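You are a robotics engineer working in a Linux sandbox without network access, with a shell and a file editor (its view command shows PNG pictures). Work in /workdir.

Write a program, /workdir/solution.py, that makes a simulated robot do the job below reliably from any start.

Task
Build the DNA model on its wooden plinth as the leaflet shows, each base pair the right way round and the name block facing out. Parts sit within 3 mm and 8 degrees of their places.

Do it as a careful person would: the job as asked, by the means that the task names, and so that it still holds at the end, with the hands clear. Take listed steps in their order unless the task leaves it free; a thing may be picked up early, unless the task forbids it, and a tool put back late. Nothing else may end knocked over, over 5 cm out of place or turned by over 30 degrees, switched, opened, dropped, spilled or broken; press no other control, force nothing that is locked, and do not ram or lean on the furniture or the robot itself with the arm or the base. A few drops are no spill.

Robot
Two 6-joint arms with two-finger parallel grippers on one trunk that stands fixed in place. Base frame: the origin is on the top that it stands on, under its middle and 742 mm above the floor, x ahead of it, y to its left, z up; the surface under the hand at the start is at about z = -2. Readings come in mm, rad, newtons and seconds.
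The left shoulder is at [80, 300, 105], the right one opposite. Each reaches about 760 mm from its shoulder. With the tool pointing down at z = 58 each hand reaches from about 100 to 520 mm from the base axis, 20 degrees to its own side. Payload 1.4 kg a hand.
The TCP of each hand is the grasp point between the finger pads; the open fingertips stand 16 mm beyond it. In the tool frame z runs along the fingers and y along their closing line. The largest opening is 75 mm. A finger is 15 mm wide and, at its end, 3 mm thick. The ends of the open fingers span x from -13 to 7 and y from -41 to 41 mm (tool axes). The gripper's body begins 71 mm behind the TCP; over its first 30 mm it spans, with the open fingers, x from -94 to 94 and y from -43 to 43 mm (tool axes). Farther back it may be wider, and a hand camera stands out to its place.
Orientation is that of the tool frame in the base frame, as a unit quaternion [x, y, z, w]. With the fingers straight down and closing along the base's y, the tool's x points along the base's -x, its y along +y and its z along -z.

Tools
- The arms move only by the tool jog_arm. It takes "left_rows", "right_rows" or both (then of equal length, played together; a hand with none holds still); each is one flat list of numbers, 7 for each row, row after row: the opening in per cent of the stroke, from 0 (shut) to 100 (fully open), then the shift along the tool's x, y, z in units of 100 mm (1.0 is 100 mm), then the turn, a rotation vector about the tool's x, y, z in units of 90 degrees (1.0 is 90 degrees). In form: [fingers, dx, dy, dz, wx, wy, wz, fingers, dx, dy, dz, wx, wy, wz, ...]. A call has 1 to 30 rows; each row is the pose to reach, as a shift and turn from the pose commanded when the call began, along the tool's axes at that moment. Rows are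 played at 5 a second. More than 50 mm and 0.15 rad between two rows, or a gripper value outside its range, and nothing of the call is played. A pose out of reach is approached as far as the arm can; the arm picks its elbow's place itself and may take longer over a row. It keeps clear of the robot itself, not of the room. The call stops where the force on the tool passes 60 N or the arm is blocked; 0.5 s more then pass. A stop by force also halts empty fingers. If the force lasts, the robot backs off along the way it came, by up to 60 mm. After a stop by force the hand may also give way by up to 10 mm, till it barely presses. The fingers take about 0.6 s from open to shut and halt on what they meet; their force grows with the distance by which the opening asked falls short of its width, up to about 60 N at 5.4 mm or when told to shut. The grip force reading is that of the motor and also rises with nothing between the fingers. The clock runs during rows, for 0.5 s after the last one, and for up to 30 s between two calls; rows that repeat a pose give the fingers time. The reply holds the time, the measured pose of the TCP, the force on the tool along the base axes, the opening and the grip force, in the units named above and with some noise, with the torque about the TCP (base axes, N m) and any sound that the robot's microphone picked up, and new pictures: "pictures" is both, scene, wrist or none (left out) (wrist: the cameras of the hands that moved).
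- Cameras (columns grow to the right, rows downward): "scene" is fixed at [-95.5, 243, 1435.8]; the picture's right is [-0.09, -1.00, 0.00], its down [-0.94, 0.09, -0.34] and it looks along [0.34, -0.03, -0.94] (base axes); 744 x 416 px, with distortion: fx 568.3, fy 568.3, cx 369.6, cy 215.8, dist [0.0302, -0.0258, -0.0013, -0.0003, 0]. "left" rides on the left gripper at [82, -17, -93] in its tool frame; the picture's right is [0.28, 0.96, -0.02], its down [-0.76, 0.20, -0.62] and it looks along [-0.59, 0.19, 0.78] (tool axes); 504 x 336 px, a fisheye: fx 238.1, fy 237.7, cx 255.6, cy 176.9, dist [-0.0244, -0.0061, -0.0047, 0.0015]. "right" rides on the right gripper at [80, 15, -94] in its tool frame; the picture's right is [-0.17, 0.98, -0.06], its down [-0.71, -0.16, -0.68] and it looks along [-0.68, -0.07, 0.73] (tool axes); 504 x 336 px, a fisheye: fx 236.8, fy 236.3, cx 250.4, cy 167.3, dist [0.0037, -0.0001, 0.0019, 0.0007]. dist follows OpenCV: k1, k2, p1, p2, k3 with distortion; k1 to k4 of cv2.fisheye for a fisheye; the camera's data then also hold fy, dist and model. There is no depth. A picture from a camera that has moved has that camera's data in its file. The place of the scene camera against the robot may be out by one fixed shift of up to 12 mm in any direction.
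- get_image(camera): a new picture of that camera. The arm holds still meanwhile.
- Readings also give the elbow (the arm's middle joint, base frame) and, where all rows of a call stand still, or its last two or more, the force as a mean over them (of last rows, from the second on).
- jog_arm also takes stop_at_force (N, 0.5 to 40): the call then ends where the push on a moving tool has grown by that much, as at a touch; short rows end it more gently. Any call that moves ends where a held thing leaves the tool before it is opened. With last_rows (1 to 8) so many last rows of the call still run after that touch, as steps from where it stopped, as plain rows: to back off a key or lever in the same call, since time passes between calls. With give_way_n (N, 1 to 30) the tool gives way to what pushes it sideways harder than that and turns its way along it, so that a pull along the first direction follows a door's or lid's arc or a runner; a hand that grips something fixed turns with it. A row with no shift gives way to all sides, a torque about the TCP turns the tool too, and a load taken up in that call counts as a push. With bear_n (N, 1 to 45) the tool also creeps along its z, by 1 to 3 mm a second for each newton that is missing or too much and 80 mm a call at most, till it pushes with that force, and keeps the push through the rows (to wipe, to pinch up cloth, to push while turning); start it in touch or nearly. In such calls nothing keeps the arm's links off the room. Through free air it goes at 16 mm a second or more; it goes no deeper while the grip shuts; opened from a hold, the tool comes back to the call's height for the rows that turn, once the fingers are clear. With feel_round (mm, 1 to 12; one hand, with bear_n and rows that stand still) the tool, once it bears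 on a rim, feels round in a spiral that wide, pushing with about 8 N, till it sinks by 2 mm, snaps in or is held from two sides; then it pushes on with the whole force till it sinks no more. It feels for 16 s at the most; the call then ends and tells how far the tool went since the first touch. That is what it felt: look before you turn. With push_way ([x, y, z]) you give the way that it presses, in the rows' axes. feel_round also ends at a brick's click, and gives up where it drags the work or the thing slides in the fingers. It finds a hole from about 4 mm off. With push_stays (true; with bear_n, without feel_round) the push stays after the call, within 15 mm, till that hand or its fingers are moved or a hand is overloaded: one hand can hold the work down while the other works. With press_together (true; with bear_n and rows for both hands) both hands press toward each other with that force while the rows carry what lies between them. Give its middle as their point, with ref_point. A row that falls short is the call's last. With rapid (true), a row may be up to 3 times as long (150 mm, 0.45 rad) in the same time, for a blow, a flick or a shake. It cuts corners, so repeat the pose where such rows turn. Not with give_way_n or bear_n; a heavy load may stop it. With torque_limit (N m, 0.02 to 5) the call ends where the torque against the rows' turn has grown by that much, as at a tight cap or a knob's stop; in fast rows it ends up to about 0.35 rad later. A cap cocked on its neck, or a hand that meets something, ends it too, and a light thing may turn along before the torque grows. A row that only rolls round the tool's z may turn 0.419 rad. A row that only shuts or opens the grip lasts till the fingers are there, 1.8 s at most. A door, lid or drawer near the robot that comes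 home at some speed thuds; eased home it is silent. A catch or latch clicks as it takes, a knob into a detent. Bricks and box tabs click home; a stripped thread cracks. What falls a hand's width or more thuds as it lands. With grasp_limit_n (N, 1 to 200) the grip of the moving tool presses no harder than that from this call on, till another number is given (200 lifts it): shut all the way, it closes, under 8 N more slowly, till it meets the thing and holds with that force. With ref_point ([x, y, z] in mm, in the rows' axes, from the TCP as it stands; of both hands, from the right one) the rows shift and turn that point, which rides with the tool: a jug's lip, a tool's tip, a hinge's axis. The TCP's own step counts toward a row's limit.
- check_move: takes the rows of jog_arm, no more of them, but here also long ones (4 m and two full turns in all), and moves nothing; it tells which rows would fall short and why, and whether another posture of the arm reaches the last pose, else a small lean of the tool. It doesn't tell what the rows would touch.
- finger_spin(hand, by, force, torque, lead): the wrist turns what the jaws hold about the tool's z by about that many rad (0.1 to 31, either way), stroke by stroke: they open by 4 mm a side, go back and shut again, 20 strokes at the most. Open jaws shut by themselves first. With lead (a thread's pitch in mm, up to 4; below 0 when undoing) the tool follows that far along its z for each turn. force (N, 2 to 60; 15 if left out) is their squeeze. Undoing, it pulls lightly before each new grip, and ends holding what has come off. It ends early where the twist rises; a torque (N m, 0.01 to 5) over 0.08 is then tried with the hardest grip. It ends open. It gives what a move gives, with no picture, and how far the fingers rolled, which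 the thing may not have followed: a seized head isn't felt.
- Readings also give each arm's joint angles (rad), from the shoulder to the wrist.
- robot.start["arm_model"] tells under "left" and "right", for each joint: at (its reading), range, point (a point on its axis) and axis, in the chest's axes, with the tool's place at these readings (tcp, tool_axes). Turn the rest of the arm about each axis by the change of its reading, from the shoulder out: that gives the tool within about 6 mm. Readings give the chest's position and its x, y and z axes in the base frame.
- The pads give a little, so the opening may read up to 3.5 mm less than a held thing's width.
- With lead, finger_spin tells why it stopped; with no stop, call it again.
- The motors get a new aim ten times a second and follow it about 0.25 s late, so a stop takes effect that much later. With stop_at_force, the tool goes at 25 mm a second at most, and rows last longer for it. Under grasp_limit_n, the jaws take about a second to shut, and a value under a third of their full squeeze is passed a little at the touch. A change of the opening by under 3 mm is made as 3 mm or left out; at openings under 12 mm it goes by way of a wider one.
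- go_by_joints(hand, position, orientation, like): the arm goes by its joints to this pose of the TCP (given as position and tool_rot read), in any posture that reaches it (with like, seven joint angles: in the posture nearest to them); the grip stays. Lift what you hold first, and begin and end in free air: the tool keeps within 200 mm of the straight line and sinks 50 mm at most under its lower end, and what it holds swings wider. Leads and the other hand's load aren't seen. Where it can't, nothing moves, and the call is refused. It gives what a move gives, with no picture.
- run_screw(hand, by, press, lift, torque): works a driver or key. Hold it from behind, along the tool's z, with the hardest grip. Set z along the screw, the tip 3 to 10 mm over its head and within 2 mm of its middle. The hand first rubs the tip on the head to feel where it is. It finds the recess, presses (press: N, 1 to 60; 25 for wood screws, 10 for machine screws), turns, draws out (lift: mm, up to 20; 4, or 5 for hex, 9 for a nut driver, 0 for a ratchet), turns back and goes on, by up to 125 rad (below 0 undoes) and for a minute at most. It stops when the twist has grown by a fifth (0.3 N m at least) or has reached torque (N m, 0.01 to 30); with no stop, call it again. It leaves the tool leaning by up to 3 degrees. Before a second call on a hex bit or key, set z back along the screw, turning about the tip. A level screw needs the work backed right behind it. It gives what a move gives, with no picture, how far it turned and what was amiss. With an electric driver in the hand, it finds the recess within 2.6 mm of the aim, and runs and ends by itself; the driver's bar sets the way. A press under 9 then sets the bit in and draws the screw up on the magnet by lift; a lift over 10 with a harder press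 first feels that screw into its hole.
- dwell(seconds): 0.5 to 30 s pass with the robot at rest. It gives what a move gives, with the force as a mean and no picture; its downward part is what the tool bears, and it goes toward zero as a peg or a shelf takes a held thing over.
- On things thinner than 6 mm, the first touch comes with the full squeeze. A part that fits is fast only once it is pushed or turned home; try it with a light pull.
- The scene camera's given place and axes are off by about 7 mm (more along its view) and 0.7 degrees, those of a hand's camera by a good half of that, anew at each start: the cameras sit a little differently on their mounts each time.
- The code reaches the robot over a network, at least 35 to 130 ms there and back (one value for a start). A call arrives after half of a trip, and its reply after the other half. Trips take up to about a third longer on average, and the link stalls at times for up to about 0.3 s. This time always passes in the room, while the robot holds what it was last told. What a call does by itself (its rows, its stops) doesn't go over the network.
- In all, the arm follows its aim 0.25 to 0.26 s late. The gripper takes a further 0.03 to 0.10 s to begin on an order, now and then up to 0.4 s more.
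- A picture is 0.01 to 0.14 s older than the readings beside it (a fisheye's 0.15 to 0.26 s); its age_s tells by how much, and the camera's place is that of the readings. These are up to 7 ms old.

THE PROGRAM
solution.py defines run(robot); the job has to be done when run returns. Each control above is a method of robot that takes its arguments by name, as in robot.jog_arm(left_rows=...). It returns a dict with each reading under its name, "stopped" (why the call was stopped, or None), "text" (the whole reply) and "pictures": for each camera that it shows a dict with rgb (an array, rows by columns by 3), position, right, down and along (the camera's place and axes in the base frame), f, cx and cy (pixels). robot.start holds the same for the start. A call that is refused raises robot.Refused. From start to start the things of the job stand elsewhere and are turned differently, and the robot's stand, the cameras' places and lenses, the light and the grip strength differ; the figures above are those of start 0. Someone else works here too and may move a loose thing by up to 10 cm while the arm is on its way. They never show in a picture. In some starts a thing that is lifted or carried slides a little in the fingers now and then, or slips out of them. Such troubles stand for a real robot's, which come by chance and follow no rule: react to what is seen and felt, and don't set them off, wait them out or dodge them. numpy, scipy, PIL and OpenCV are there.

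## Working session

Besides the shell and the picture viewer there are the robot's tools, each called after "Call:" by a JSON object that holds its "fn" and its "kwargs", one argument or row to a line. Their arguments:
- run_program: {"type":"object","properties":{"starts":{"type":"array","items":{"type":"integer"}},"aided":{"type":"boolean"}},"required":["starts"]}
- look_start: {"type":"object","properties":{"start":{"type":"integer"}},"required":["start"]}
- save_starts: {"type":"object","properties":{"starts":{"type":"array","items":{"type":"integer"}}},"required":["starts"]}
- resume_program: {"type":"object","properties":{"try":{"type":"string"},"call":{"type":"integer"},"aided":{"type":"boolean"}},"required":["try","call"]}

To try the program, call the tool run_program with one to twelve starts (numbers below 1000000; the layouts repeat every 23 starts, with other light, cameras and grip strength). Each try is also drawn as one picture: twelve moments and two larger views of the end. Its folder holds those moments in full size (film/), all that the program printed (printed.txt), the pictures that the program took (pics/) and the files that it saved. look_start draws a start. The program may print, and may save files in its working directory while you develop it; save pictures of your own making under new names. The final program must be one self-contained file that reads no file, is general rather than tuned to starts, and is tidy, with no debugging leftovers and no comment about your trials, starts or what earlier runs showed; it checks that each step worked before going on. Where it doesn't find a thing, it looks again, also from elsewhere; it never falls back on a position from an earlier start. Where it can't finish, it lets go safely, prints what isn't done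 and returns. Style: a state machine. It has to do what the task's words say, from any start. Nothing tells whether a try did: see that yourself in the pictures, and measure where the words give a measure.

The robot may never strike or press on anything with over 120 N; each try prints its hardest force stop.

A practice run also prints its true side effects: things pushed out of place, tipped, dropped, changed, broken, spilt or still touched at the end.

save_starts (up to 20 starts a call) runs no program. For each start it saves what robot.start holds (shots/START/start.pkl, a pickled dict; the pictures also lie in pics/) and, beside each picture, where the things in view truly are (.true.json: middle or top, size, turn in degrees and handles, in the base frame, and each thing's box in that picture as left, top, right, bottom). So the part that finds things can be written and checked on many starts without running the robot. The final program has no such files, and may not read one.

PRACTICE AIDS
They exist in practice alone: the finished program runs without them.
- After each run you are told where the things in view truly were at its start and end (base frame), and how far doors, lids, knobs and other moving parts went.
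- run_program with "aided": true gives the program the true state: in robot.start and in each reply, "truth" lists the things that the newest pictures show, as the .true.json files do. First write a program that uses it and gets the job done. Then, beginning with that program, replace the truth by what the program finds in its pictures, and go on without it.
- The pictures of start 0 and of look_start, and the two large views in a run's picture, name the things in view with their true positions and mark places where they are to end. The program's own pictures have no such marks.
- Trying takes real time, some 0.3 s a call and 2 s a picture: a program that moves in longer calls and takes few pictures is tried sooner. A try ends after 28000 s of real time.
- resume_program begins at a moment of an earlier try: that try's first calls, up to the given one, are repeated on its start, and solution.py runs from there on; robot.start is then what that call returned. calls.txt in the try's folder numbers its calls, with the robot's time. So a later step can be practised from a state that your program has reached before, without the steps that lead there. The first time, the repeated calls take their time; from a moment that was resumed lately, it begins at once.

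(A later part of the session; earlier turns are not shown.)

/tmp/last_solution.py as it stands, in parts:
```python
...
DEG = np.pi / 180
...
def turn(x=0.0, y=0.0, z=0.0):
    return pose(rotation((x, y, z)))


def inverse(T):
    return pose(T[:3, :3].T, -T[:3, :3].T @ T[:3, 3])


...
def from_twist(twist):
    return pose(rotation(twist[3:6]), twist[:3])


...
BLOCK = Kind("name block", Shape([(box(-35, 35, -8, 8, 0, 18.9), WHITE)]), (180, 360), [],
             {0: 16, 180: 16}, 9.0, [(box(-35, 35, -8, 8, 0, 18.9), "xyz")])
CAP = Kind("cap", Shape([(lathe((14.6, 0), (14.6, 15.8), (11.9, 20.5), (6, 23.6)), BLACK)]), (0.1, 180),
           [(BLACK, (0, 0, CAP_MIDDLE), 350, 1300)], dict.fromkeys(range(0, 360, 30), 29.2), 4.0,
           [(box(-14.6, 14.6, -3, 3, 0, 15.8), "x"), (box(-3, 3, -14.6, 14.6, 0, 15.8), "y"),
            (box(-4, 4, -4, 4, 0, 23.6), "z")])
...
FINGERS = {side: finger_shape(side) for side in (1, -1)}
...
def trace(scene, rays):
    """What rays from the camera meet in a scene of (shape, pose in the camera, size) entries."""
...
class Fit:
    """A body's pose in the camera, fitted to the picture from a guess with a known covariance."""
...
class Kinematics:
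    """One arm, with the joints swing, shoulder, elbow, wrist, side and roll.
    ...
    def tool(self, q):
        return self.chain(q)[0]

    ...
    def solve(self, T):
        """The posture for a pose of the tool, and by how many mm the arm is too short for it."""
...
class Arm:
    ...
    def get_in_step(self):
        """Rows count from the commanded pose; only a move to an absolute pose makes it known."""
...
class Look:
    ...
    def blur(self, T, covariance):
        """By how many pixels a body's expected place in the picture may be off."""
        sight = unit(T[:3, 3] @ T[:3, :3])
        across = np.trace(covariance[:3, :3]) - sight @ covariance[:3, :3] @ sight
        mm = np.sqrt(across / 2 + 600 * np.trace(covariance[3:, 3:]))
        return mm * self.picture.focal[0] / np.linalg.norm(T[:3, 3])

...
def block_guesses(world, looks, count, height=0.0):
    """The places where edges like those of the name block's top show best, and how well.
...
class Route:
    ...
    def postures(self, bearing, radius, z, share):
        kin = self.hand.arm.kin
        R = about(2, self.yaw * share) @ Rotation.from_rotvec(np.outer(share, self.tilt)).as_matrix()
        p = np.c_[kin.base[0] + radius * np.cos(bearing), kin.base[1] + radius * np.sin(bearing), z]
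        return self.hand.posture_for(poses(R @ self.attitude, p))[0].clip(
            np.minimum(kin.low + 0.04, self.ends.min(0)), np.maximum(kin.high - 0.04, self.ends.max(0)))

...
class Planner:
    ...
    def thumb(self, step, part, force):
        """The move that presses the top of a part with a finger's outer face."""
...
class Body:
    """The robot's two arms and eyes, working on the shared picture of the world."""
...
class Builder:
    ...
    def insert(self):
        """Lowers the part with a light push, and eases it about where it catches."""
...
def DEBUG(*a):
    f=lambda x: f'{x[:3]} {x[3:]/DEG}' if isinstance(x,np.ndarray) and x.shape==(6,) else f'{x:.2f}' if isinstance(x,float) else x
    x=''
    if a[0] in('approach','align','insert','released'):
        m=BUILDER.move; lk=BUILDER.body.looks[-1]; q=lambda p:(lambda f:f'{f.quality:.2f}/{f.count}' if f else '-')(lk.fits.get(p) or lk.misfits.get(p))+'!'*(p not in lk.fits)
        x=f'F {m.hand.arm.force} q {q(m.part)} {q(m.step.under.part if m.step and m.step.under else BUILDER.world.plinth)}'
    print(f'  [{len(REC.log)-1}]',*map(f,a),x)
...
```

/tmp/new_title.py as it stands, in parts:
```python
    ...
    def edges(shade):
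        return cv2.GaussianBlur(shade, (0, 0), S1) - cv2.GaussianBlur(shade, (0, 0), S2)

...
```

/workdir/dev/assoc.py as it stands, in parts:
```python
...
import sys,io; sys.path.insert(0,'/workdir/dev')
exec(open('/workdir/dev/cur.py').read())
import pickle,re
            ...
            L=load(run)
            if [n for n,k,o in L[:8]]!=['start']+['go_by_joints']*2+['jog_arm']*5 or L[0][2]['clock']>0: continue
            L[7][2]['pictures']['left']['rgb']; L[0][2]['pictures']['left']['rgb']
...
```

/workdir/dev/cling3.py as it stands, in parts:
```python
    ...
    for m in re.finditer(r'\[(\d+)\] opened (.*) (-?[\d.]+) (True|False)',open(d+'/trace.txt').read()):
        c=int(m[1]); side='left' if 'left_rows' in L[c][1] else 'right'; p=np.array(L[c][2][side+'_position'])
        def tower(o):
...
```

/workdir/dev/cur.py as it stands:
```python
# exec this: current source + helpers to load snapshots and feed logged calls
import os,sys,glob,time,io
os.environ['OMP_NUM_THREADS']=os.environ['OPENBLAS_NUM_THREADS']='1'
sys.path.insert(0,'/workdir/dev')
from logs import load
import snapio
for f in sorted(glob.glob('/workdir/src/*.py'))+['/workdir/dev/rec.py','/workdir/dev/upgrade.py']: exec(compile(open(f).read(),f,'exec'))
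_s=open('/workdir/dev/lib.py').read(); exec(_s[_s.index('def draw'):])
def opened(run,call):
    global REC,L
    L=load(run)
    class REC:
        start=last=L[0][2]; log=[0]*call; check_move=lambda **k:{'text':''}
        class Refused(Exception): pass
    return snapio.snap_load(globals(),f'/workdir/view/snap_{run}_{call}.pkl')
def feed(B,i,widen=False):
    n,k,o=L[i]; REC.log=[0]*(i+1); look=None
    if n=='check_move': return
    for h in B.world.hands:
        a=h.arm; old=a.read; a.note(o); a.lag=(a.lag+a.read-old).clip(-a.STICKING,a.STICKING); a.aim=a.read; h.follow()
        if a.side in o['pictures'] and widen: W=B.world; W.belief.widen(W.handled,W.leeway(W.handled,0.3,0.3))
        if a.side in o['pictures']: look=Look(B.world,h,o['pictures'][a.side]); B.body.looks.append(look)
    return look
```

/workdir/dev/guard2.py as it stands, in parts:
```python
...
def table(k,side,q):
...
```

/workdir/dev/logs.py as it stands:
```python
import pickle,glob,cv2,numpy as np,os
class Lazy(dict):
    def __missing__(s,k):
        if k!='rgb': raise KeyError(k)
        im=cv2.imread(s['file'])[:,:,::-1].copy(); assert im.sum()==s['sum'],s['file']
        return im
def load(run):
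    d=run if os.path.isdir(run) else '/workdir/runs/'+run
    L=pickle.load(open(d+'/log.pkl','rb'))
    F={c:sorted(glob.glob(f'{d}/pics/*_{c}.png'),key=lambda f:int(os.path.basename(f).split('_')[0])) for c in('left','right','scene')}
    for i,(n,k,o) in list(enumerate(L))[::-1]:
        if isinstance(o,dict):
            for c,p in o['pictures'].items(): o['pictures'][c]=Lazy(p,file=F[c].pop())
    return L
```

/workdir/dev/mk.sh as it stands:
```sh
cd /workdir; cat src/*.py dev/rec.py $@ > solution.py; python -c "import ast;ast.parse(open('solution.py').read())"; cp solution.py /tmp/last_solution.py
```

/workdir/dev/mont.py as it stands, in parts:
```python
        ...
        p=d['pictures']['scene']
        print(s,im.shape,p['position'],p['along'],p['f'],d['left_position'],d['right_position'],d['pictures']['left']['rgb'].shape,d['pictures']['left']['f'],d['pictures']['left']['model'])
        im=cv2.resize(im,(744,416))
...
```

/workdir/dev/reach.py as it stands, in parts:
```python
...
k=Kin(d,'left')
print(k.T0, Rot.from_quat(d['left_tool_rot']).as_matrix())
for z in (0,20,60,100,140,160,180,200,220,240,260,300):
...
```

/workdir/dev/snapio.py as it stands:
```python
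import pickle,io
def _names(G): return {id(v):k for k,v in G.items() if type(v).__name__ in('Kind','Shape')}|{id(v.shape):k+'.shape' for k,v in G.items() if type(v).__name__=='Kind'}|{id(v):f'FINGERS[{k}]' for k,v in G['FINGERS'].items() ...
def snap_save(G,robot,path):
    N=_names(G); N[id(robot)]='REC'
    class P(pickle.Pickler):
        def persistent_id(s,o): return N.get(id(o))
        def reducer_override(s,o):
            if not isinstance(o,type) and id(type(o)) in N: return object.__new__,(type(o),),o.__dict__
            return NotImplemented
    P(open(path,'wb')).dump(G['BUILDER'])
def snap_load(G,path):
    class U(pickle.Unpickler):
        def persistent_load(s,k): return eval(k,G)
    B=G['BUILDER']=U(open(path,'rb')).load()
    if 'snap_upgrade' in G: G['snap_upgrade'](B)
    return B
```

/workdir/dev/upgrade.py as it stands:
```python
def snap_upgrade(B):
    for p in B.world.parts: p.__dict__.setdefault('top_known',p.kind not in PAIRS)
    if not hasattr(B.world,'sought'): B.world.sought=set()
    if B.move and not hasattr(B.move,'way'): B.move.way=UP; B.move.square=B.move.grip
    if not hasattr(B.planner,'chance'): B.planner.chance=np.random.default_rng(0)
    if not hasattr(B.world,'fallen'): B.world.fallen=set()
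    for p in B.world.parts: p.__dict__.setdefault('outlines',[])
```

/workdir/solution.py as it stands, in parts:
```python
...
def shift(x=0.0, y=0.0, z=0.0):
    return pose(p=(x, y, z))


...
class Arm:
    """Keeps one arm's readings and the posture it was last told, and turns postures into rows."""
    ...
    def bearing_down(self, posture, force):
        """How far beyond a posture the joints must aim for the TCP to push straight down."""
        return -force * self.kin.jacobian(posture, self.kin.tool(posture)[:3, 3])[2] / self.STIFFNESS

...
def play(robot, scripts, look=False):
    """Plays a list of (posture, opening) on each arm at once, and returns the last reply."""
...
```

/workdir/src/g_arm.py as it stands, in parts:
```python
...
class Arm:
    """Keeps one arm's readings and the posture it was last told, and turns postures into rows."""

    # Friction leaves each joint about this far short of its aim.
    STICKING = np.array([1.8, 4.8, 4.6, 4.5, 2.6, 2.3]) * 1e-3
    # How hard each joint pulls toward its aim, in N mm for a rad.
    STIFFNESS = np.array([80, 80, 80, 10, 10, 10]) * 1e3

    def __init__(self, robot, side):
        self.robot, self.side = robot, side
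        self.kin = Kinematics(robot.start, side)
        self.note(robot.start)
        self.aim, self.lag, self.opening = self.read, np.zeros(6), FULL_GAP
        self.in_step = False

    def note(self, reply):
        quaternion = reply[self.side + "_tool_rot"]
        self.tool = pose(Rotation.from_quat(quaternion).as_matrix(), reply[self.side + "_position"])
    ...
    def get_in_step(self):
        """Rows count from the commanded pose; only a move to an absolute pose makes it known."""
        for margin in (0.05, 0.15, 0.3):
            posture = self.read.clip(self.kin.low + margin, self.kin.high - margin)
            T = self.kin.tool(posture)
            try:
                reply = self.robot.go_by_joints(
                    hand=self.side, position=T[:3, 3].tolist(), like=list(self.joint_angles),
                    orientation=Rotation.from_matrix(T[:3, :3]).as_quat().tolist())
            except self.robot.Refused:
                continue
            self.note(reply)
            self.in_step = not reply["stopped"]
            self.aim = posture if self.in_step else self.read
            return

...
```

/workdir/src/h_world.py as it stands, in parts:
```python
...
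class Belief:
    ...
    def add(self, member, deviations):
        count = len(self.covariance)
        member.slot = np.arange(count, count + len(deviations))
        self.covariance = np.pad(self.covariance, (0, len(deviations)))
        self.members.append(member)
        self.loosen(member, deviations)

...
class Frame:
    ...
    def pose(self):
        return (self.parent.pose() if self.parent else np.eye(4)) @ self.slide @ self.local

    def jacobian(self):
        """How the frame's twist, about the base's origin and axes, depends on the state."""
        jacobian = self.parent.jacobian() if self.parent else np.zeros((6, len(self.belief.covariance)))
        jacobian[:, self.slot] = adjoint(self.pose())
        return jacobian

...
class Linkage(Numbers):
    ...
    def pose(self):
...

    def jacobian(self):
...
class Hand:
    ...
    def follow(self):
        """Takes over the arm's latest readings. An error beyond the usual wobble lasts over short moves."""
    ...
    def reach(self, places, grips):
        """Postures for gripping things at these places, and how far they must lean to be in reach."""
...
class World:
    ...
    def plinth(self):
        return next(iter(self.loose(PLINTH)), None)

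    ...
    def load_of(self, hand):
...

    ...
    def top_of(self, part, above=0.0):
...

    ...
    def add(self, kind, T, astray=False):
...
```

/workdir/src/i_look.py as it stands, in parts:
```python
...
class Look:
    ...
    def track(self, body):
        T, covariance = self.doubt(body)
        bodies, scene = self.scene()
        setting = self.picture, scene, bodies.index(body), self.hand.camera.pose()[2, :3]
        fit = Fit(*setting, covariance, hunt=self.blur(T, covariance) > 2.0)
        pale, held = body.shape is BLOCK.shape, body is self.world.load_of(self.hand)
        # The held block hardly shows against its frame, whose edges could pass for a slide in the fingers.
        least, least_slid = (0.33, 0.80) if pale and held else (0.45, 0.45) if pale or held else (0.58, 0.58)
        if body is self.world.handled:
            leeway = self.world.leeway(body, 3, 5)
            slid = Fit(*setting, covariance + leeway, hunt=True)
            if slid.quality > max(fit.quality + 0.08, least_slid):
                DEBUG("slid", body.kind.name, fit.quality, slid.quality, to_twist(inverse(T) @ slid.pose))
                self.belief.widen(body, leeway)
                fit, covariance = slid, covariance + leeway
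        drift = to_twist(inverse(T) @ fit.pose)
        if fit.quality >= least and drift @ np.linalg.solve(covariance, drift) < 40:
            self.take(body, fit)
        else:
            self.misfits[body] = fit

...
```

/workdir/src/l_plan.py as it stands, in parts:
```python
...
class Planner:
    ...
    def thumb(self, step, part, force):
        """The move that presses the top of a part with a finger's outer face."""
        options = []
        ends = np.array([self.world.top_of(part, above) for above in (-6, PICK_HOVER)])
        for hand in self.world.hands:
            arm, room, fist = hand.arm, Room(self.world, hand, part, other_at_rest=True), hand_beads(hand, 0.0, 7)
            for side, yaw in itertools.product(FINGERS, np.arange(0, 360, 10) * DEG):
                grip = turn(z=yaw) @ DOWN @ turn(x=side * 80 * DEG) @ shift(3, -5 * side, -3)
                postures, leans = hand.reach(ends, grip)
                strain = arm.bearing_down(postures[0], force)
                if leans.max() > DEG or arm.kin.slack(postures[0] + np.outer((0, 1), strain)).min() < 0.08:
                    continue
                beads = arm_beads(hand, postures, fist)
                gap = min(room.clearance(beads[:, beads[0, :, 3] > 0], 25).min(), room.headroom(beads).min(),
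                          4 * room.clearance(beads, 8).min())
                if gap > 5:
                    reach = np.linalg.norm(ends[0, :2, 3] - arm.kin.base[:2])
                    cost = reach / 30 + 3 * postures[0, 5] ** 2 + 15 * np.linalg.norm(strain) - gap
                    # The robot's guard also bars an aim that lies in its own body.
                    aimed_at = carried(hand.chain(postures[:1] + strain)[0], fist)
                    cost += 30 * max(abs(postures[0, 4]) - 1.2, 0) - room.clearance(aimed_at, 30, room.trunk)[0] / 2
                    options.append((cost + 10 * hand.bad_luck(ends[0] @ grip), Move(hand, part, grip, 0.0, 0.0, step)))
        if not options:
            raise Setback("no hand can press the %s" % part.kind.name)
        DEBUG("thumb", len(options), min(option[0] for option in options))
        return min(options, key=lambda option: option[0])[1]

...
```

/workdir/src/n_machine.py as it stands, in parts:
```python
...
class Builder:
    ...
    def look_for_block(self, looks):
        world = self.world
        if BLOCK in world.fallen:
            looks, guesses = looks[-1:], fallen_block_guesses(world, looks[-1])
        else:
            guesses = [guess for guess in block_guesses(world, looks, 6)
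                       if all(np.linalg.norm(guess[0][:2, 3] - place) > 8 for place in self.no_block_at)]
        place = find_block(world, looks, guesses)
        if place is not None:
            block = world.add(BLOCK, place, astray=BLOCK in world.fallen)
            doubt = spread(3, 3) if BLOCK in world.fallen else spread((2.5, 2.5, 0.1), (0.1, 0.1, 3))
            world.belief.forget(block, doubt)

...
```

```bash
cd /workdir && tail -20 runs/052_start314/calls.txt | cut -c1-110; cat > /tmp/t9.py <<'E'
exec(open('/workdir/dev/cur.py').read())
L=load('052_start314'); kin=Kinematics(L[0][2],'left')
for i,(n,k,o) in enumerate(L[:398]):
    if n=='go_by_joints' and k['hand']=='left' and isinstance(o,dict): T=pose(Rotation.from_quat(k['orientation']).as_matrix(),k['position'])
    if n=='jog_arm' and 'left_rows' in k: r=np.array(k['left_rows'][-6:]); T=T@from_twist(r*np.repeat([100,90*DEG],3))
print(L[397][2]['clock'],kin.solve(T)[0].tolist(), kin.low,kin.high)
o=L[397][2]; q=kin.solve(pose(Rotation.from_quat(o['left_tool_rot']).as_matrix(),o['left_position']))[0]; print(q, -kin.jacobian(q,kin.tool(q)[:3,3])[2])
E
python /tmp/t9.py
```

```text
395 851.3 s jog_arm
396 853.6 s jog_arm
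397 855.0 s jog_arm
398 858.5 s jog_arm
399 859.3 s go_by_joints
400 860.8 s jog_arm
401 863.0 s jog_arm
402 865.1 s jog_arm
403 866.5 s jog_arm
404 869.6 s jog_arm
405 870.4 s go_by_joints
406 872.0 s jog_arm
407 874.0 s jog_arm
408 876.2 s jog_arm
409 877.5 s jog_arm
410 880.7 s jog_arm
411 881.5 s go_by_joints
412 883.1 s jog_arm
413 884.0 s check_move
414 887.4 s jog_arm
855.0 [0.1873125549097702, -0.5198207768869584, 2.2020486962362646, 0.8302629118373126, 1.2545092468701948, -0.6976301067010434] [-3.02 -1.54 -0.21 -1.3  -1.54 -2.06] [2.58 2.06 2.81 1.78 1.54 2.06]
[ 0.18 -0.53  2.18  0.81  1.3  -0.72] [   0.    148.3   281.19   29.86 -131.69   43.09]
```

```bash
cd /workdir && cat > dev/probe_press.py <<'E'

def run(robot):
    np.set_printoptions(precision=2,suppress=True,linewidth=200)
    arm=Arm(robot,'left'); aim=arm.aim=np.array([0.1873125549097702, -0.5198207768869584, 2.2020486962362646, 0.8302629118373126, 1.2545092468701948, -0.6976301067010434]); arm.opening=0.0; arm.in_step=True
    read=arm.read; f0=4
    for f in (12,20,26,30,34,37,40,42,44,46,48,50,53):
        r=play(robot,{arm:[(aim+arm.bearing_down(read,x-4),0.0) for x in np.r_[np.linspace(f0,f,5)[1:],f,f]]}); f0=f
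        print(f,arm.force,arm.tool[:3,3],(arm.aim-arm.read)*arm.STIFFNESS/1e3,r['left_torque'],r['stopped'])
        if r['stopped']: break
    else: play(robot,{arm:[(aim+arm.bearing_down(read,x-4),0.0) for x in np.linspace(f,0,20)]})
    T=arm.kin.tool(arm.aim)
    play(robot,{arm:[(arm.kin.solve(shift(z=z)@T)[0],0.0) for z in (7,14,20,20)]},True)
E
cat src/*.py dev/probe_press.py > solution.py
```

```text
(no output)
```

Call:
{"fn": "resume_program", "kwargs": {
  "try": "052_start314",
  "call": 397,
  "aided": true
}}

```text
start 314: the program ran to its end; ended at 870 s after 9 calls; force stops 0; side effects: none; picture: runs/053_start314/film.png
truly, at the start (base frame, mm): model plinth middle [244.0, 171.0, 16.0], turned -86.0 degrees; name block middle [386.0, -198.0, 0.0], turned 15.0 degrees; backbone rung middle [96.0, 444.0, 3.0], turned 3.0 degrees; green and red base pair middle [233.0, 23.0, -6.0], turned -169.0 degrees; backbone rung middle [279.0, 381.0, 3.0], turned -23.0 degrees; green and red base pair middle [248.0, -158.0, -6.0], turned 27.0 degrees; backbone rung middle [402.0, 666.0, 3.0], turned -122.0 degrees; yellow and blue base pair middle [366.0, -124.0, -6.0], turned -175.0 degrees; backbone rung middle [183.0, 588.0, 3.0], turned 119.0 degrees; yellow and blue base pair middle [381.0, 34.0, -6.0], turned -16.0 degrees; backbone rung middle [389.0, 145.0, 3.0], turned -61.0 degrees; yellow and blue base pair middle [332.0, 3.0, -6.0], turned 175.0 degrees; backbone rung middle [411.0, 337.0, 3.0], turned -114.0 degrees; green and red base pair middle [148.0, -46.0, -6.0], turned -3.0 degrees; backbone rung middle [516.0, 434.0, 3.0], turned 17.0 degrees; green and red base pair middle [376.0, -37.0, -6.0], turned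 10.0 degrees
truly, at the end (base frame, mm): model plinth middle [244.0, 171.0, 16.0], turned -86.0 degrees; name block middle [193.0, 167.0, 20.0], turned -86.0 degrees; backbone rung middle [245.0, 172.0, 154.0], turned 112.0 degrees; green and red base pair middle [245.0, 171.0, 48.0], turned -105.0 degrees; backbone rung middle [245.0, 171.0, 65.0], turned -69.0 degrees; green and red base pair middle [245.0, 172.0, 156.0], turned 112.0 degrees; backbone rung middle [245.0, 172.0, 172.0], turned 148.0 degrees; yellow and blue base pair middle [245.0, 171.0, 102.0], turned 3.0 degrees; backbone rung middle [245.0, 172.0, 119.0], turned 39.0 degrees; yellow and blue base pair middle [245.0, 172.0, 84.0], turned -33.0 degrees; backbone rung middle [245.0, 171.0, 47.0], turned -105.0 degrees; yellow and blue base pair middle [245.0, 172.0, 120.0], turned -141.0 degrees; backbone rung middle [245.0, 171.0, 83.0], turned 147.0 degrees; green and red base pair middle [245.0, 172.0, 138.0], turned -105.0 degrees; backbone rung middle [245.0, 172.0, 136.0], turned -105.0 degrees; green and red base pair middle [245.0, 172.0, 174.0], turned 148.0 degrees
12 [ 0.5 -1.  12.1] [256.8 166.1 217.7] [ 0.17  1.18  3.78  0.26 -1.48  0.42] [0.05, 0.01, 0.01] None
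20 [ 0.8  0.2 19.4] [256.3 166.4 216.4] [ 0.01  2.98  5.44  0.55 -2.49  0.81] [0.05, -0.02, 0.0] None
26 [ 0.7 -0.6 24.1] [256.4 166.  214.1] [ 0.24  3.56  6.74  0.76 -3.24  1.06] [-0.04, -0.04, -0.01] None
30 [ 1.  -0.4 29. ] [257.2 166.2 213.5] [ 0.24  3.99  7.9   0.89 -3.73  1.25] [0.04, -0.05, -0.02] None
34 [ 0.4 -1.5 30.9] [257.1 166.2 213.1] [ 0.29  4.33  9.29  0.92 -4.24  1.34] [0.02, -0.06, 0.02] None
37 [-0.1 -1.  34.9] [257.1 166.1 212.8] [ 0.35  5.03  9.94  1.06 -4.61  1.49] [0.02, -0.08, 0.05] None
40 [ 0.7 -1.5 35.5] [257.4 166.2 212.5] [ 0.33  5.27 10.8   1.15 -5.    1.62] [0.0, -0.06, -0.01] None
42 [-0.2  0.   0.2] [251.2 163.6 221.3] [0. 0. 0. 0. 0. 0.] [-0.03, 0.01, -0.03] stopped in row 5 (left hand): the arm was blocked (hand on something outside); the commanded pose is now the measured one
```

```bash
cd /workdir && ls runs/053_start314/pics | tail -3; cat > /tmp/t8.py <<'E'
exec(open('/workdir/dev/cur.py').read())
import re
for run in ['030_start117','030_start118','030_start119','030_start120','030_start121','030_start122','022_start51','024_start74','027_start95','027_start97','029_start112','045_start5013','052_start325']:
    L=load(run)
    for m in re.finditer(r'\[(\d+)\] thumb on',open(f'runs/{run}/trace.txt').read()):
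        i=int(m.group(1))+1; n,k,o=L[i]; s='left' if 'left_rows' in k else 'right'
        r=np.reshape(k[s+'_rows'],(-1,7)); kin=Kinematics(L[0][2],s); o=L[i-1][2]
        q=kin.solve(pose(Rotation.from_quat(o[s+'_tool_rot']).as_matrix(),o[s+'_position']))[0]
    print(run,len(r),'shift %.0f rot %.2f'%(np.linalg.norm(r[:,1:4],axis=1).max()*100,np.linalg.norm(r[:,4:],axis=1).max()*90*DEG),q,np.round(-kin.jacobian(q,kin.tool(q)[:3,3])[2]))
E
python /tmp/t8.py
```

```text
461_left.json
461_left.png
030_start117 27 shift 170 rot 0.66 [ 1.07 -0.53  2.25  0.4   1.2  -1.04] [ -0. 189. 322.  72. -88.  43.]
030_start118 27 shift 167 rot 0.63 [-0.24 -0.34  2.13  0.25 -1.25  1.04] [ -0. 229. 317.  71.  77. -43.]
030_start119 27 shift 179 rot 0.68 [-0.02 -0.28  2.13  0.19 -1.19  1.09] [ -0. 249. 321.  79.  77. -43.]
030_start120 27 shift 308 rot 0.91 [-0.95  0.68  1.    0.34  1.09 -1.27] [  0. 513. 348.  97. -71.  43.]
030_start121 27 shift 166 rot 0.66 [ 0.36 -0.74  2.26  0.51  1.16 -1.13] [  0. 159. 337.  85. -74.  43.]
030_start122 27 shift 171 rot 0.67 [-0.35 -0.61  2.23  0.43 -1.17  1.14] [ -0. 183. 334.  82.  77. -43.]
022_start51 2 shift 14 rot 0.06 [-0.78 -0.9   2.26  1.35 -1.34  0.49] [ -0.  42. 249.   3. 152. -43.]
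024_start74 2 shift 15 rot 0.07 [-0.74 -0.53  2.12  1.74 -1.38 -0.23] [ -0.  55. 188. -64. 159. -43.]
027_start95 27 shift 140 rot 0.52 [-0.24 -0.33  2.13  0.27 -1.26  1.01] [ -0. 229. 314.  68.  81. -43.]
027_start97 27 shift 138 rot 0.54 [-0.41 -0.66  2.31  0.53 -1.22  1.03] [ -0. 156. 318.  66.  96. -43.]
029_start112 27 shift 144 rot 0.55 [-0.06 -0.34  2.14  0.35 -1.25  1.05] [ -0. 222. 309.  64.  94. -43.]
045_start5013 27 shift 153 rot 0.57 [-0.62 -0.22  2.01  0.45 -1.24  0.89] [  0. 247. 303.  57. 106. -43.]
052_start325 27 shift 140 rot 0.52 [-0.24 -0.33  2.12  0.29 -1.26  0.99] [ -0. 227. 312.  66.  83. -43.]
```

```bash
cd /workdir; sed -n 1,140p src/h_world.py | grep -n "def \|class " | head -40; grep -n "def bad_luck" -A8 src/h_world.py; grep -n "def reach" -A22 src/h_world.py; grep -n "def top_of" -A6 src/h_world.py; grep -n "FINGERS\b" src/*.py | head -3; grep -n "^def finger" -A16 src/c_kit.py; grep -n "def hand_beads" -B12 -A16 src/k_room.py
```

```text
6:def spread(mm, degrees):
15:def is_flat(T):
20:class Belief:
23:    def __init__(self):
26:    def add(self, member, deviations):
33:    def remove(self, member):
39:    def loosen(self, member, deviations):
42:    def widen(self, member, covariance):
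45:    def forget(self, member, deviations):
49:    def absorb(self, predict, measured, information, pull=0.0):
65:class Numbers:
68:    def __init__(self, belief, values, deviations):
72:    def correct(self, step):
76:class Frame:
79:    def __init__(self, belief, parent, local, deviations):
84:    def correct(self, step):
87:    def pose(self):
90:    def jacobian(self):
96:    def located(self):
100:    def put(self, parent, local, deviations):
105:class Linkage(Numbers):
108:    def __init__(self, belief, kin):
116:    def _levers(self, read):
121:    def errors(self, read, heading=0.0):
126:    def mounting(self):
129:    def pose(self):
132:    def jacobian(self):
202:    def bad_luck(self, jaws):
203-        """For poses of the jaws: about how often things have gone wrong on the way to such a pose."""
204-        return sum(np.exp(-(((jaws - T) / (0.7, 0.7, 0.7, 40)) ** 2).sum((-2, -1))) for T in self.troubles)
205-
206-    def chain(self, read):
207-        """The jaws' poses and the joints' places and axes at these readings."""
208-        T, points, axes = self.arm.kin.chain(read + self.linkage.errors(read))
209-        mounting = self.linkage.mounting()
210-        return mounting @ T @ self.flange.local, apply(mounting, points), axes
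190:    def reach(self, places, grips):
191-        """Postures for gripping things at these places, and how far they must lean to be in reach."""
192-        places, grips = (T[..., None, :, :] for T in np.broadcast_arrays(places, grips))
193-        leans = np.r_[-10:-4:2, -4:6:0.5, 6:26:2] * DEG
194-        swing = about(2, self.arm.kin.solve(places @ grips)[0][..., 0])
195-        R = swing @ about(1, -leans) @ swing.swapaxes(-1, -2) @ places[..., :3, :3]
196-        postures, slack = self.posture_for(poses(R, places[..., :3, 3]) @ grips)
197-        best = (np.minimum(slack, 0.04) - 0.2 * np.abs(leans)).argmax(-1)[..., None]
198-        in_reach = np.take_along_axis(slack, best, -1)[..., 0] >= 0.03
199-        return (np.take_along_axis(postures, best[..., None], -2)[..., 0, :],
200-                np.where(in_reach, np.abs(leans[best[..., 0]]), np.inf))
201-
202-    def bad_luck(self, jaws):
203-        """For poses of the jaws: about how often things have gone wrong on the way to such a pose."""
204-        return sum(np.exp(-(((jaws - T) / (0.7, 0.7, 0.7, 40)) ** 2).sum((-2, -1))) for T in self.troubles)
205-
206-    def chain(self, read):
207-        """The jaws' poses and the joints' places and axes at these readings."""
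208-        T, points, axes = self.arm.kin.chain(read + self.linkage.errors(read))
209-        mounting = self.linkage.mounting()
210-        return mounting @ T @ self.flange.local, apply(mounting, points), axes
211-
212-
269:    def top_of(self, part, above=0.0):
270-        return shift(*apply(part.pose(), UP * (part.shape.high[2] * self.size + above)))
271-
272-    def is_astray(self, part):
273-        """Whether a loose part is tipped, or lies on another thing."""
274-        return part.parent is self.table and not is_flat(part.local)
275-
src/c_kit.py:90:FINGERS = {side: finger_shape(side) for side in (1, -1)}
src/h_world.py:154:                        for _ in FINGERS]
src/h_world.py:155:        for finger, side in zip(self.fingers, FINGERS):
46:def finger_shape(side):
47-    """A finger in the tool's axes with its pad at y = 0, and the gripper's body behind it."""
48-    sections = [rectangle(-5.4, 6.3, 0, 2.7, 16), rectangle(-28.9, 5.7, 0.8, 7.6, -10.7),
49-                rectangle(-62.3, 7.1, 3.4, 23, -47.5)]
50-    solids = [(sections[0] + sections[1], FINGER), (sections[1] + sections[2], FINGER),
51-              (box(-64, 8, -1, 27, -75, -46), UNKNOWN), (box(-94, 8, -45, 28, -100, -59), UNKNOWN)]
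52-    return Shape([(np.multiply(corners, (1, side, 1)), material) for corners, material in solids])
53-
54-
55-class Kind:
56-    """A sort of part.
57-
58-    symmetry, fit_symmetry: the turn about its z after which it looks, and sits, the same.
59-    patches: (material, middle, least and most area) of the colour patches that betray it.
60-    grips: for each turn of the jaws about its z, in degrees, its width between them.
61-    tip_height: how far the fingertips stay above its foot.
62-    handles: boxes, each with the axes along which the jaws can pinch it, however the part lies.
8-    shares = np.linspace(0, 1, count)[:, None]
9-    points = np.asarray(start, float)[..., None, :] * (1 - shares) + np.asarray(end)[..., None, :] * shares
10-    return np.concatenate([points, np.full(points.shape[:-1] + (1,), float(radius))], -1)
11-
12-
13-MAST = Shape([(lathe((50, 0), (50, 50), (44, 85), (30, 112)), BLACK), (rod((-8, 0, 100), (-155, 0, 600), 27), BLACK)])
14-ARM_FOOT = Shape([(box(-42, 42, -106, 106, 0, 64), BLACK), (lathe((50, 0), (60, 110), (54, 150), (30, 170)), BLACK)])
15-WHOLE_HELIX = Shape([(lathe((66, PLINTH_HUB), (66, 235)), PURPLE)])
16-GRIPPER_BODY = np.vstack([string((x, -33, -80), (x, 33, -80), 19, 4) for x in (-14, -34, -54, -74)]
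17-                         + [string((-44, 0, -110), (-44, 0, -166), 38, 3)])
18-
19-
20:def hand_beads(hand, gap, spacing):
21-    """Balls that cover the gripper and its camera, in the jaws' frame."""
22-    camera = hand.camera.local[:3, 3]
23-    return np.vstack([GRIPPER_BODY, string((-10, 0, -118), camera - 12 * UP, 14, 5),
24-                      np.r_[camera + (6, 0, -10), 25]]
25-                     + [FINGERS[side].beads(spacing) + (0, side * gap / 2, 0, 0) for side in FINGERS])
26-
27-
28-def carried(T, beads):
29-    radii = np.broadcast_to(beads[:, 3:], T.shape[:-2] + (len(beads), 1))
30-    return np.concatenate([apply(T, beads[:, :3]), radii], -1)
31-
32-
33-def arm_beads(hand, postures, riders):
34-    """Balls that cover the arm in each posture, with those that ride on its jaws."""
35-    T, points, axes = hand.chain(postures)
36-    _, shoulder, elbow, wrist, centre, _ = np.moveaxis(points, -2, 0)
```

```bash
cd /workdir && cat > dev/thumbs.py <<'E'
# thumb posture chosen for the finished tower moved to each layout's plinth place
exec(open('/workdir/dev/cur.py').read())
import re
B=BUILDER=opened('052_start314',389); W=B.world; cap=[p for p in W.parts if p.kind is CAP][0]
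if not os.path.exists('view/plinths.pkl'):
    P={}
    for d in sorted(glob.glob('runs/0[45]*_start*/trace.txt')):
        run=d.split('/')[1]; m=re.findall(r'leaflet \[(.*?)\]',open(d).read())
        try: t=[x for x in load(run)[0][2]['truth'] if 'plinth' in x['name']][0]
        except Exception: continue
        if m: P[run]=(t['centre'],t['yaw'],[float(x) for x in m[-1].split()])
    pickle.dump(P,open('view/plinths.pkl','wb'))
P=pickle.load(open('view/plinths.pkl','rb')); DEBUG=lambda *a:0; done=set()
z=W.plinth.pose()[2,3]
for run,(c,yaw,lf) in sorted(P.items(),key=lambda x:int(x[0].split('start')[1])%23):
    lay=int(run.split('start')[1])%23
    if lay in done and '314' not in run: continue
    done.add(lay)
    W.plinth.local=inverse(W.table.pose())@shift(c[0],c[1],z)@turn(z=yaw*DEG); W.leaflet=[shift(lf[0],lf[1],z)@turn(z=lf[2]),lf[3]]
    out=''
    for h in W.hands: h.troubles=[]
    for k in range(2):
        try: m=B.planner.thumb(B.steps[-1],cap,53)
        except Setback as e: out+=' NONE'; break
        q=m.hand.reach(W.top_of(cap),m.grip)[0]; m.hand.troubles.append(W.top_of(cap)@m.grip)
        out+=f' | {m.hand.arm.side[0]} {np.round(q[3:],1)} {np.round(m.hand.arm.bearing_down(q,53)[1:],2)}'
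    print(lay,np.round(c[:2]),out)
E
python dev/thumbs.py
```

```text
0 [342. 211.]  | l [ 0.4  1.2 -0.9] [ 0.16  0.2   0.31 -0.57  0.23] | l [ 0.6 -1.3  0.8] [ 0.15  0.18  0.16  0.68 -0.23]
1 [246. 223.]  | l [ 0.9  1.3 -0.8] [ 0.07  0.19  0.21 -0.66  0.23] | r [ 0.3 -1.2  1.3] [ 0.33  0.23  0.47  0.36 -0.23]
2 [ 298. -190.]  | r [ 0.5  1.2 -1. ] [ 0.12  0.21  0.39 -0.49  0.23] | r [ 0.5  1.2 -1. ] [ 0.12  0.21  0.39 -0.49  0.23]
3 [ 358. -193.]  | r [ 0.3 -1.2  1.2] [ 0.17  0.21  0.38  0.47 -0.23] | r [ 0.6  1.3 -0.7] [ 0.17  0.19  0.19 -0.66  0.23]
4 [ 335. -136.]  | r [ 0.2 -1.2  1.2] [ 0.17  0.21  0.41  0.44 -0.23] | r [ 0.7  1.3 -0.6] [ 0.17  0.18  0.16 -0.7   0.23]
5 [ 222. -231.]  | l [ 0.3  1.1 -1.2] [ 0.34  0.23  0.53 -0.36  0.23] | r [ 1.2 -1.3  0.7] [ 0.03  0.17  0.09  0.75 -0.23]
6 [294. 204.]  | l [ 0.6  1.3 -0.9] [ 0.12  0.2   0.26 -0.61  0.23] | l [ 0.6  1.3 -0.9] [ 0.12  0.2   0.26 -0.61  0.23]
7 [ 311. -210.]  | r [ 0.4 -1.2  1.2] [ 0.13  0.22  0.45  0.42 -0.23] | r [ 0.6  1.2 -0.8] [ 0.13  0.2   0.29 -0.57  0.23]
8 [306. 185.]  | l [ 0.4 -1.2  1.1] [ 0.13  0.21  0.38  0.48 -0.23] | l [ 0.4  1.2 -1. ] [ 0.14  0.21  0.39 -0.49  0.23]
9 [340. 187.]  | l [ 0.3  1.2 -1.1] [ 0.16  0.21  0.42 -0.47  0.23] | l [ 0.9 -1.4  0.6] [ 0.16  0.17  0.06  0.77 -0.23]
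10 [ 372. -162.]  | r [ 0.1 -1.1  1.3] [ 0.19  0.22  0.51  0.37 -0.23] | r [ 0.7  1.3 -0.6] [ 0.19  0.18  0.14 -0.71  0.23]
14 [334. 230.]  | l [ 0.3  1.1 -1.1] [ 0.15  0.22  0.43 -0.46  0.23] | l [ 1.2 -1.4  0.3] [ 0.15  0.15 -0.12  0.86 -0.23]
15 [244. 171.]  | l [ 0.9  1.3 -0.7] [ 0.1   0.19  0.15 -0.71  0.23] | r [ 0.3 -1.2  1.2] [ 0.3   0.22  0.4   0.41 -0.23]
15 [244. 171.]  | l [ 0.9  1.3 -0.7] [ 0.1   0.19  0.15 -0.71  0.23] | r [ 0.3 -1.2  1.2] [ 0.3   0.22  0.4   0.41 -0.23]
16 [276. 209.]  | l [ 0.8  1.3 -0.7] [ 0.11  0.19  0.18 -0.68  0.23] | l [ 0.8  1.3 -0.7] [ 0.11  0.19  0.18 -0.68  0.23]
21 [304. 191.]  | l [ 0.4  1.2 -1. ] [ 0.14  0.21  0.36 -0.52  0.23] | l [ 0.4  1.2 -1. ] [ 0.14  0.21  0.36 -0.52  0.23]
22 [370. 276.]  | l [ 0.4 -1.3  1. ] [ 0.17  0.2   0.27  0.58 -0.23] | l [ 0.5  1.2 -0.9] [ 0.17  0.2   0.29 -0.59  0.23]
```

```bash
cd /workdir && cp -r src /tmp/src_v6 && python - <<'E'
import sys; sys.path.insert(0,'dev'); from ed import *
sub('l',"""                    cost = reach / 30 + 3 * postures[0, 5] ** 2 + 15 * np.linalg.norm(strain) - gap
""","""                    cost = reach / 30 + 3 * postures[0, 5] ** 2 - gap
                    cost += 300 * max(np.abs(strain).max() - arm.MOST_STRAIN, 0)
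""")
sub('l',"itertools.product(FINGERS, np.arange(0, 360, 10) * DEG)","itertools.product(FINGERS, np.arange(0, 360, 5) * DEG)")
sub('g',"""    STIFFNESS = np.array([80, 80, 80, 10, 10, 10]) * 1e3
""","""    STIFFNESS = np.array([80, 80, 80, 10, 10, 10]) * 1e3
    # With any joint much farther from its aim than this, the robot takes the arm for blocked.
    MOST_STRAIN = 0.46
""")
E
python dev/thumbs.py
```

```text
0 [342. 211.]  | l [ 0.3  1.2 -1.1] [ 0.16  0.21  0.42 -0.47  0.23] | r [ 0.6 -1.2  1.2] [ 0.35  0.22  0.41  0.41 -0.23]
1 [246. 223.]  | r [ 0.5 -1.2  1.2] [ 0.33  0.21  0.37  0.43 -0.23] | r [ 0.5 -1.2  1.2] [ 0.33  0.21  0.37  0.43 -0.23]
2 [ 298. -190.]  | r [ 0.5  1.2 -1. ] [ 0.12  0.21  0.39 -0.49  0.23] | r [ 0.4 -1.2  1.2] [ 0.12  0.22  0.44  0.43 -0.23]
3 [ 358. -193.]  | r [ 0.3 -1.2  1.2] [ 0.17  0.21  0.38  0.47 -0.23] | r [ 0.3  1.2 -1. ] [ 0.17  0.22  0.43 -0.45  0.23]
4 [ 335. -136.]  | r [ 0.2 -1.2  1.2] [ 0.17  0.21  0.41  0.44 -0.23] | l [ 0.4  1.2 -1.1] [ 0.31  0.22  0.4  -0.46  0.23]
5 [ 222. -231.]  | l [ 0.5  1.2 -1.1] [ 0.34  0.22  0.43 -0.43  0.23] | l [ 0.5  1.2 -1.1] [ 0.34  0.22  0.43 -0.43  0.23]
6 [294. 204.]  | l [ 0.4  1.1 -1.1] [ 0.13  0.23  0.49 -0.42  0.23] | r [ 0.5 -1.2  1.2] [ 0.33  0.21  0.37  0.44 -0.23]
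7 [ 311. -210.]  | r [ 0.4 -1.2  1.2] [ 0.13  0.22  0.45  0.42 -0.23] | l [ 0.5  1.1 -1.1] [ 0.35  0.22  0.46 -0.41  0.23]
8 [306. 185.]  | l [ 0.4 -1.2  1.1] [ 0.13  0.21  0.38  0.48 -0.23] | r [ 0.4 -1.2  1.2] [ 0.33  0.22  0.42  0.4  -0.23]
9 [340. 187.]  | l [ 0.3  1.2 -1.1] [ 0.16  0.21  0.42 -0.47  0.23] | l [ 0.3 -1.2  1.2] [ 0.16  0.22  0.43  0.45 -0.23]
10 [ 372. -162.]  | r [ 0.2 -1.2  1.2] [ 0.19  0.21  0.41  0.44 -0.23] | r [ 0.3  1.2 -1. ] [ 0.19  0.21  0.39 -0.48  0.23]
14 [334. 230.]  | l [ 0.3  1.1 -1.1] [ 0.15  0.22  0.43 -0.46  0.23] | l [ 0.3  1.1 -1.1] [ 0.15  0.22  0.43 -0.46  0.23]
15 [244. 171.]  | r [ 0.3 -1.2  1.2] [ 0.3   0.22  0.4   0.41 -0.23] | l [ 0.6  1.2 -1.1] [ 0.1   0.22  0.4  -0.48  0.23]
15 [244. 171.]  | r [ 0.3 -1.2  1.2] [ 0.3   0.22  0.4   0.41 -0.23] | l [ 0.6  1.2 -1.1] [ 0.1   0.22  0.4  -0.48  0.23]
16 [276. 209.]  | l [ 0.5  1.1 -1.1] [ 0.11  0.22  0.43 -0.47  0.23] | r [ 0.4 -1.2  1.2] [ 0.33  0.22  0.4   0.41 -0.23]
21 [304. 191.]  | l [ 0.3  1.1 -1.1] [ 0.14  0.22  0.47 -0.43  0.23] | r [ 0.4 -1.2  1.3] [ 0.33  0.22  0.43  0.39 -0.23]
22 [370. 276.]  | l [ 0.3 -1.2  1.1] [ 0.17  0.21  0.38  0.48 -0.23] | l [ 0.3  1.2 -1.1] [ 0.17  0.21  0.4  -0.49  0.23]
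```

```bash
cd /workdir && python - <<'E'
import sys; sys.path.insert(0,'dev'); from ed import *
sub('i',"""        fit = Fit(*setting, covariance, hunt=self.blur(T, covariance) > 2.0)
        pale, held = body.shape is BLOCK.shape, body is self.world.load_of(self.hand)
""","""        vague = self.blur(T, covariance) > 2.0
        fit = Fit(*setting, covariance, hunt=vague)
        pale, held = body.shape is BLOCK.shape, body is self.world.load_of(self.hand)
        if pale and vague and not held:
            # Its letters and its shadow can draw the hunt away from its faint edges.
            fit = max(fit, Fit(*setting, covariance), key=lambda each: each.quality)
""")
sub('n',"""            guesses = [guess for guess in block_guesses(world, looks, 6)
                       if all(np.linalg.norm(guess[0][:2, 3] - place) > 8 for place in self.no_block_at)]
""","""            # Places that were ruled out get another chance when it shows nowhere else.
            ruled_out = self.no_block_at if self.searches < 6 else []
            guesses = [guess for guess in block_guesses(world, looks, 6)
                       if all(np.linalg.norm(guess[0][:2, 3] - place) > 8 for place in ruled_out)]
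""")
E
grep -n "def lose" -A16 src/h_world.py
cat > dev/peak.py <<'E'

_push=Body.push
def push(self,hand,forces):
    if len(forces)<20: return _push(self,hand,forces)
    arm=hand.arm; S=[(arm.aim + arm.bearing_down(arm.read, f), arm.opening) for f in forces]; z=arm.tool[:3,3]
    r=play(self.robot,{arm:S[:14]}); DEBUG('PEAK',float(max(forces)+4),arm.force,arm.tool[:3,3]-z,(arm.aim-arm.read).round(2).tolist())
    if not r['stopped']: play(self.robot,{arm:S[14:]})
    if not arm.in_step: hand.troubles.append(hand.bound_for); arm.get_in_step()
    hand.follow()
Body.push=push
E
sh dev/mk.sh dev/peak.py
```

```text
342:    def lose(self, part):
343-        """Forgets a part that is not where it was; it is most likely near there."""
344-        self.curiosity += 10 * np.exp(-((self.cells - part.pose()[:2, 3]) ** 2).sum(1) / 130 ** 2)
345-        self.sought.add(part.kind)
346-        if part.parent is not self.table:
347-            self.fallen.add(part.kind)
348-        self.parts.remove(part)
349-        self.belief.remove(part)
350-        if part is self.handled:
351-            self.handled = None
352-
353-
```

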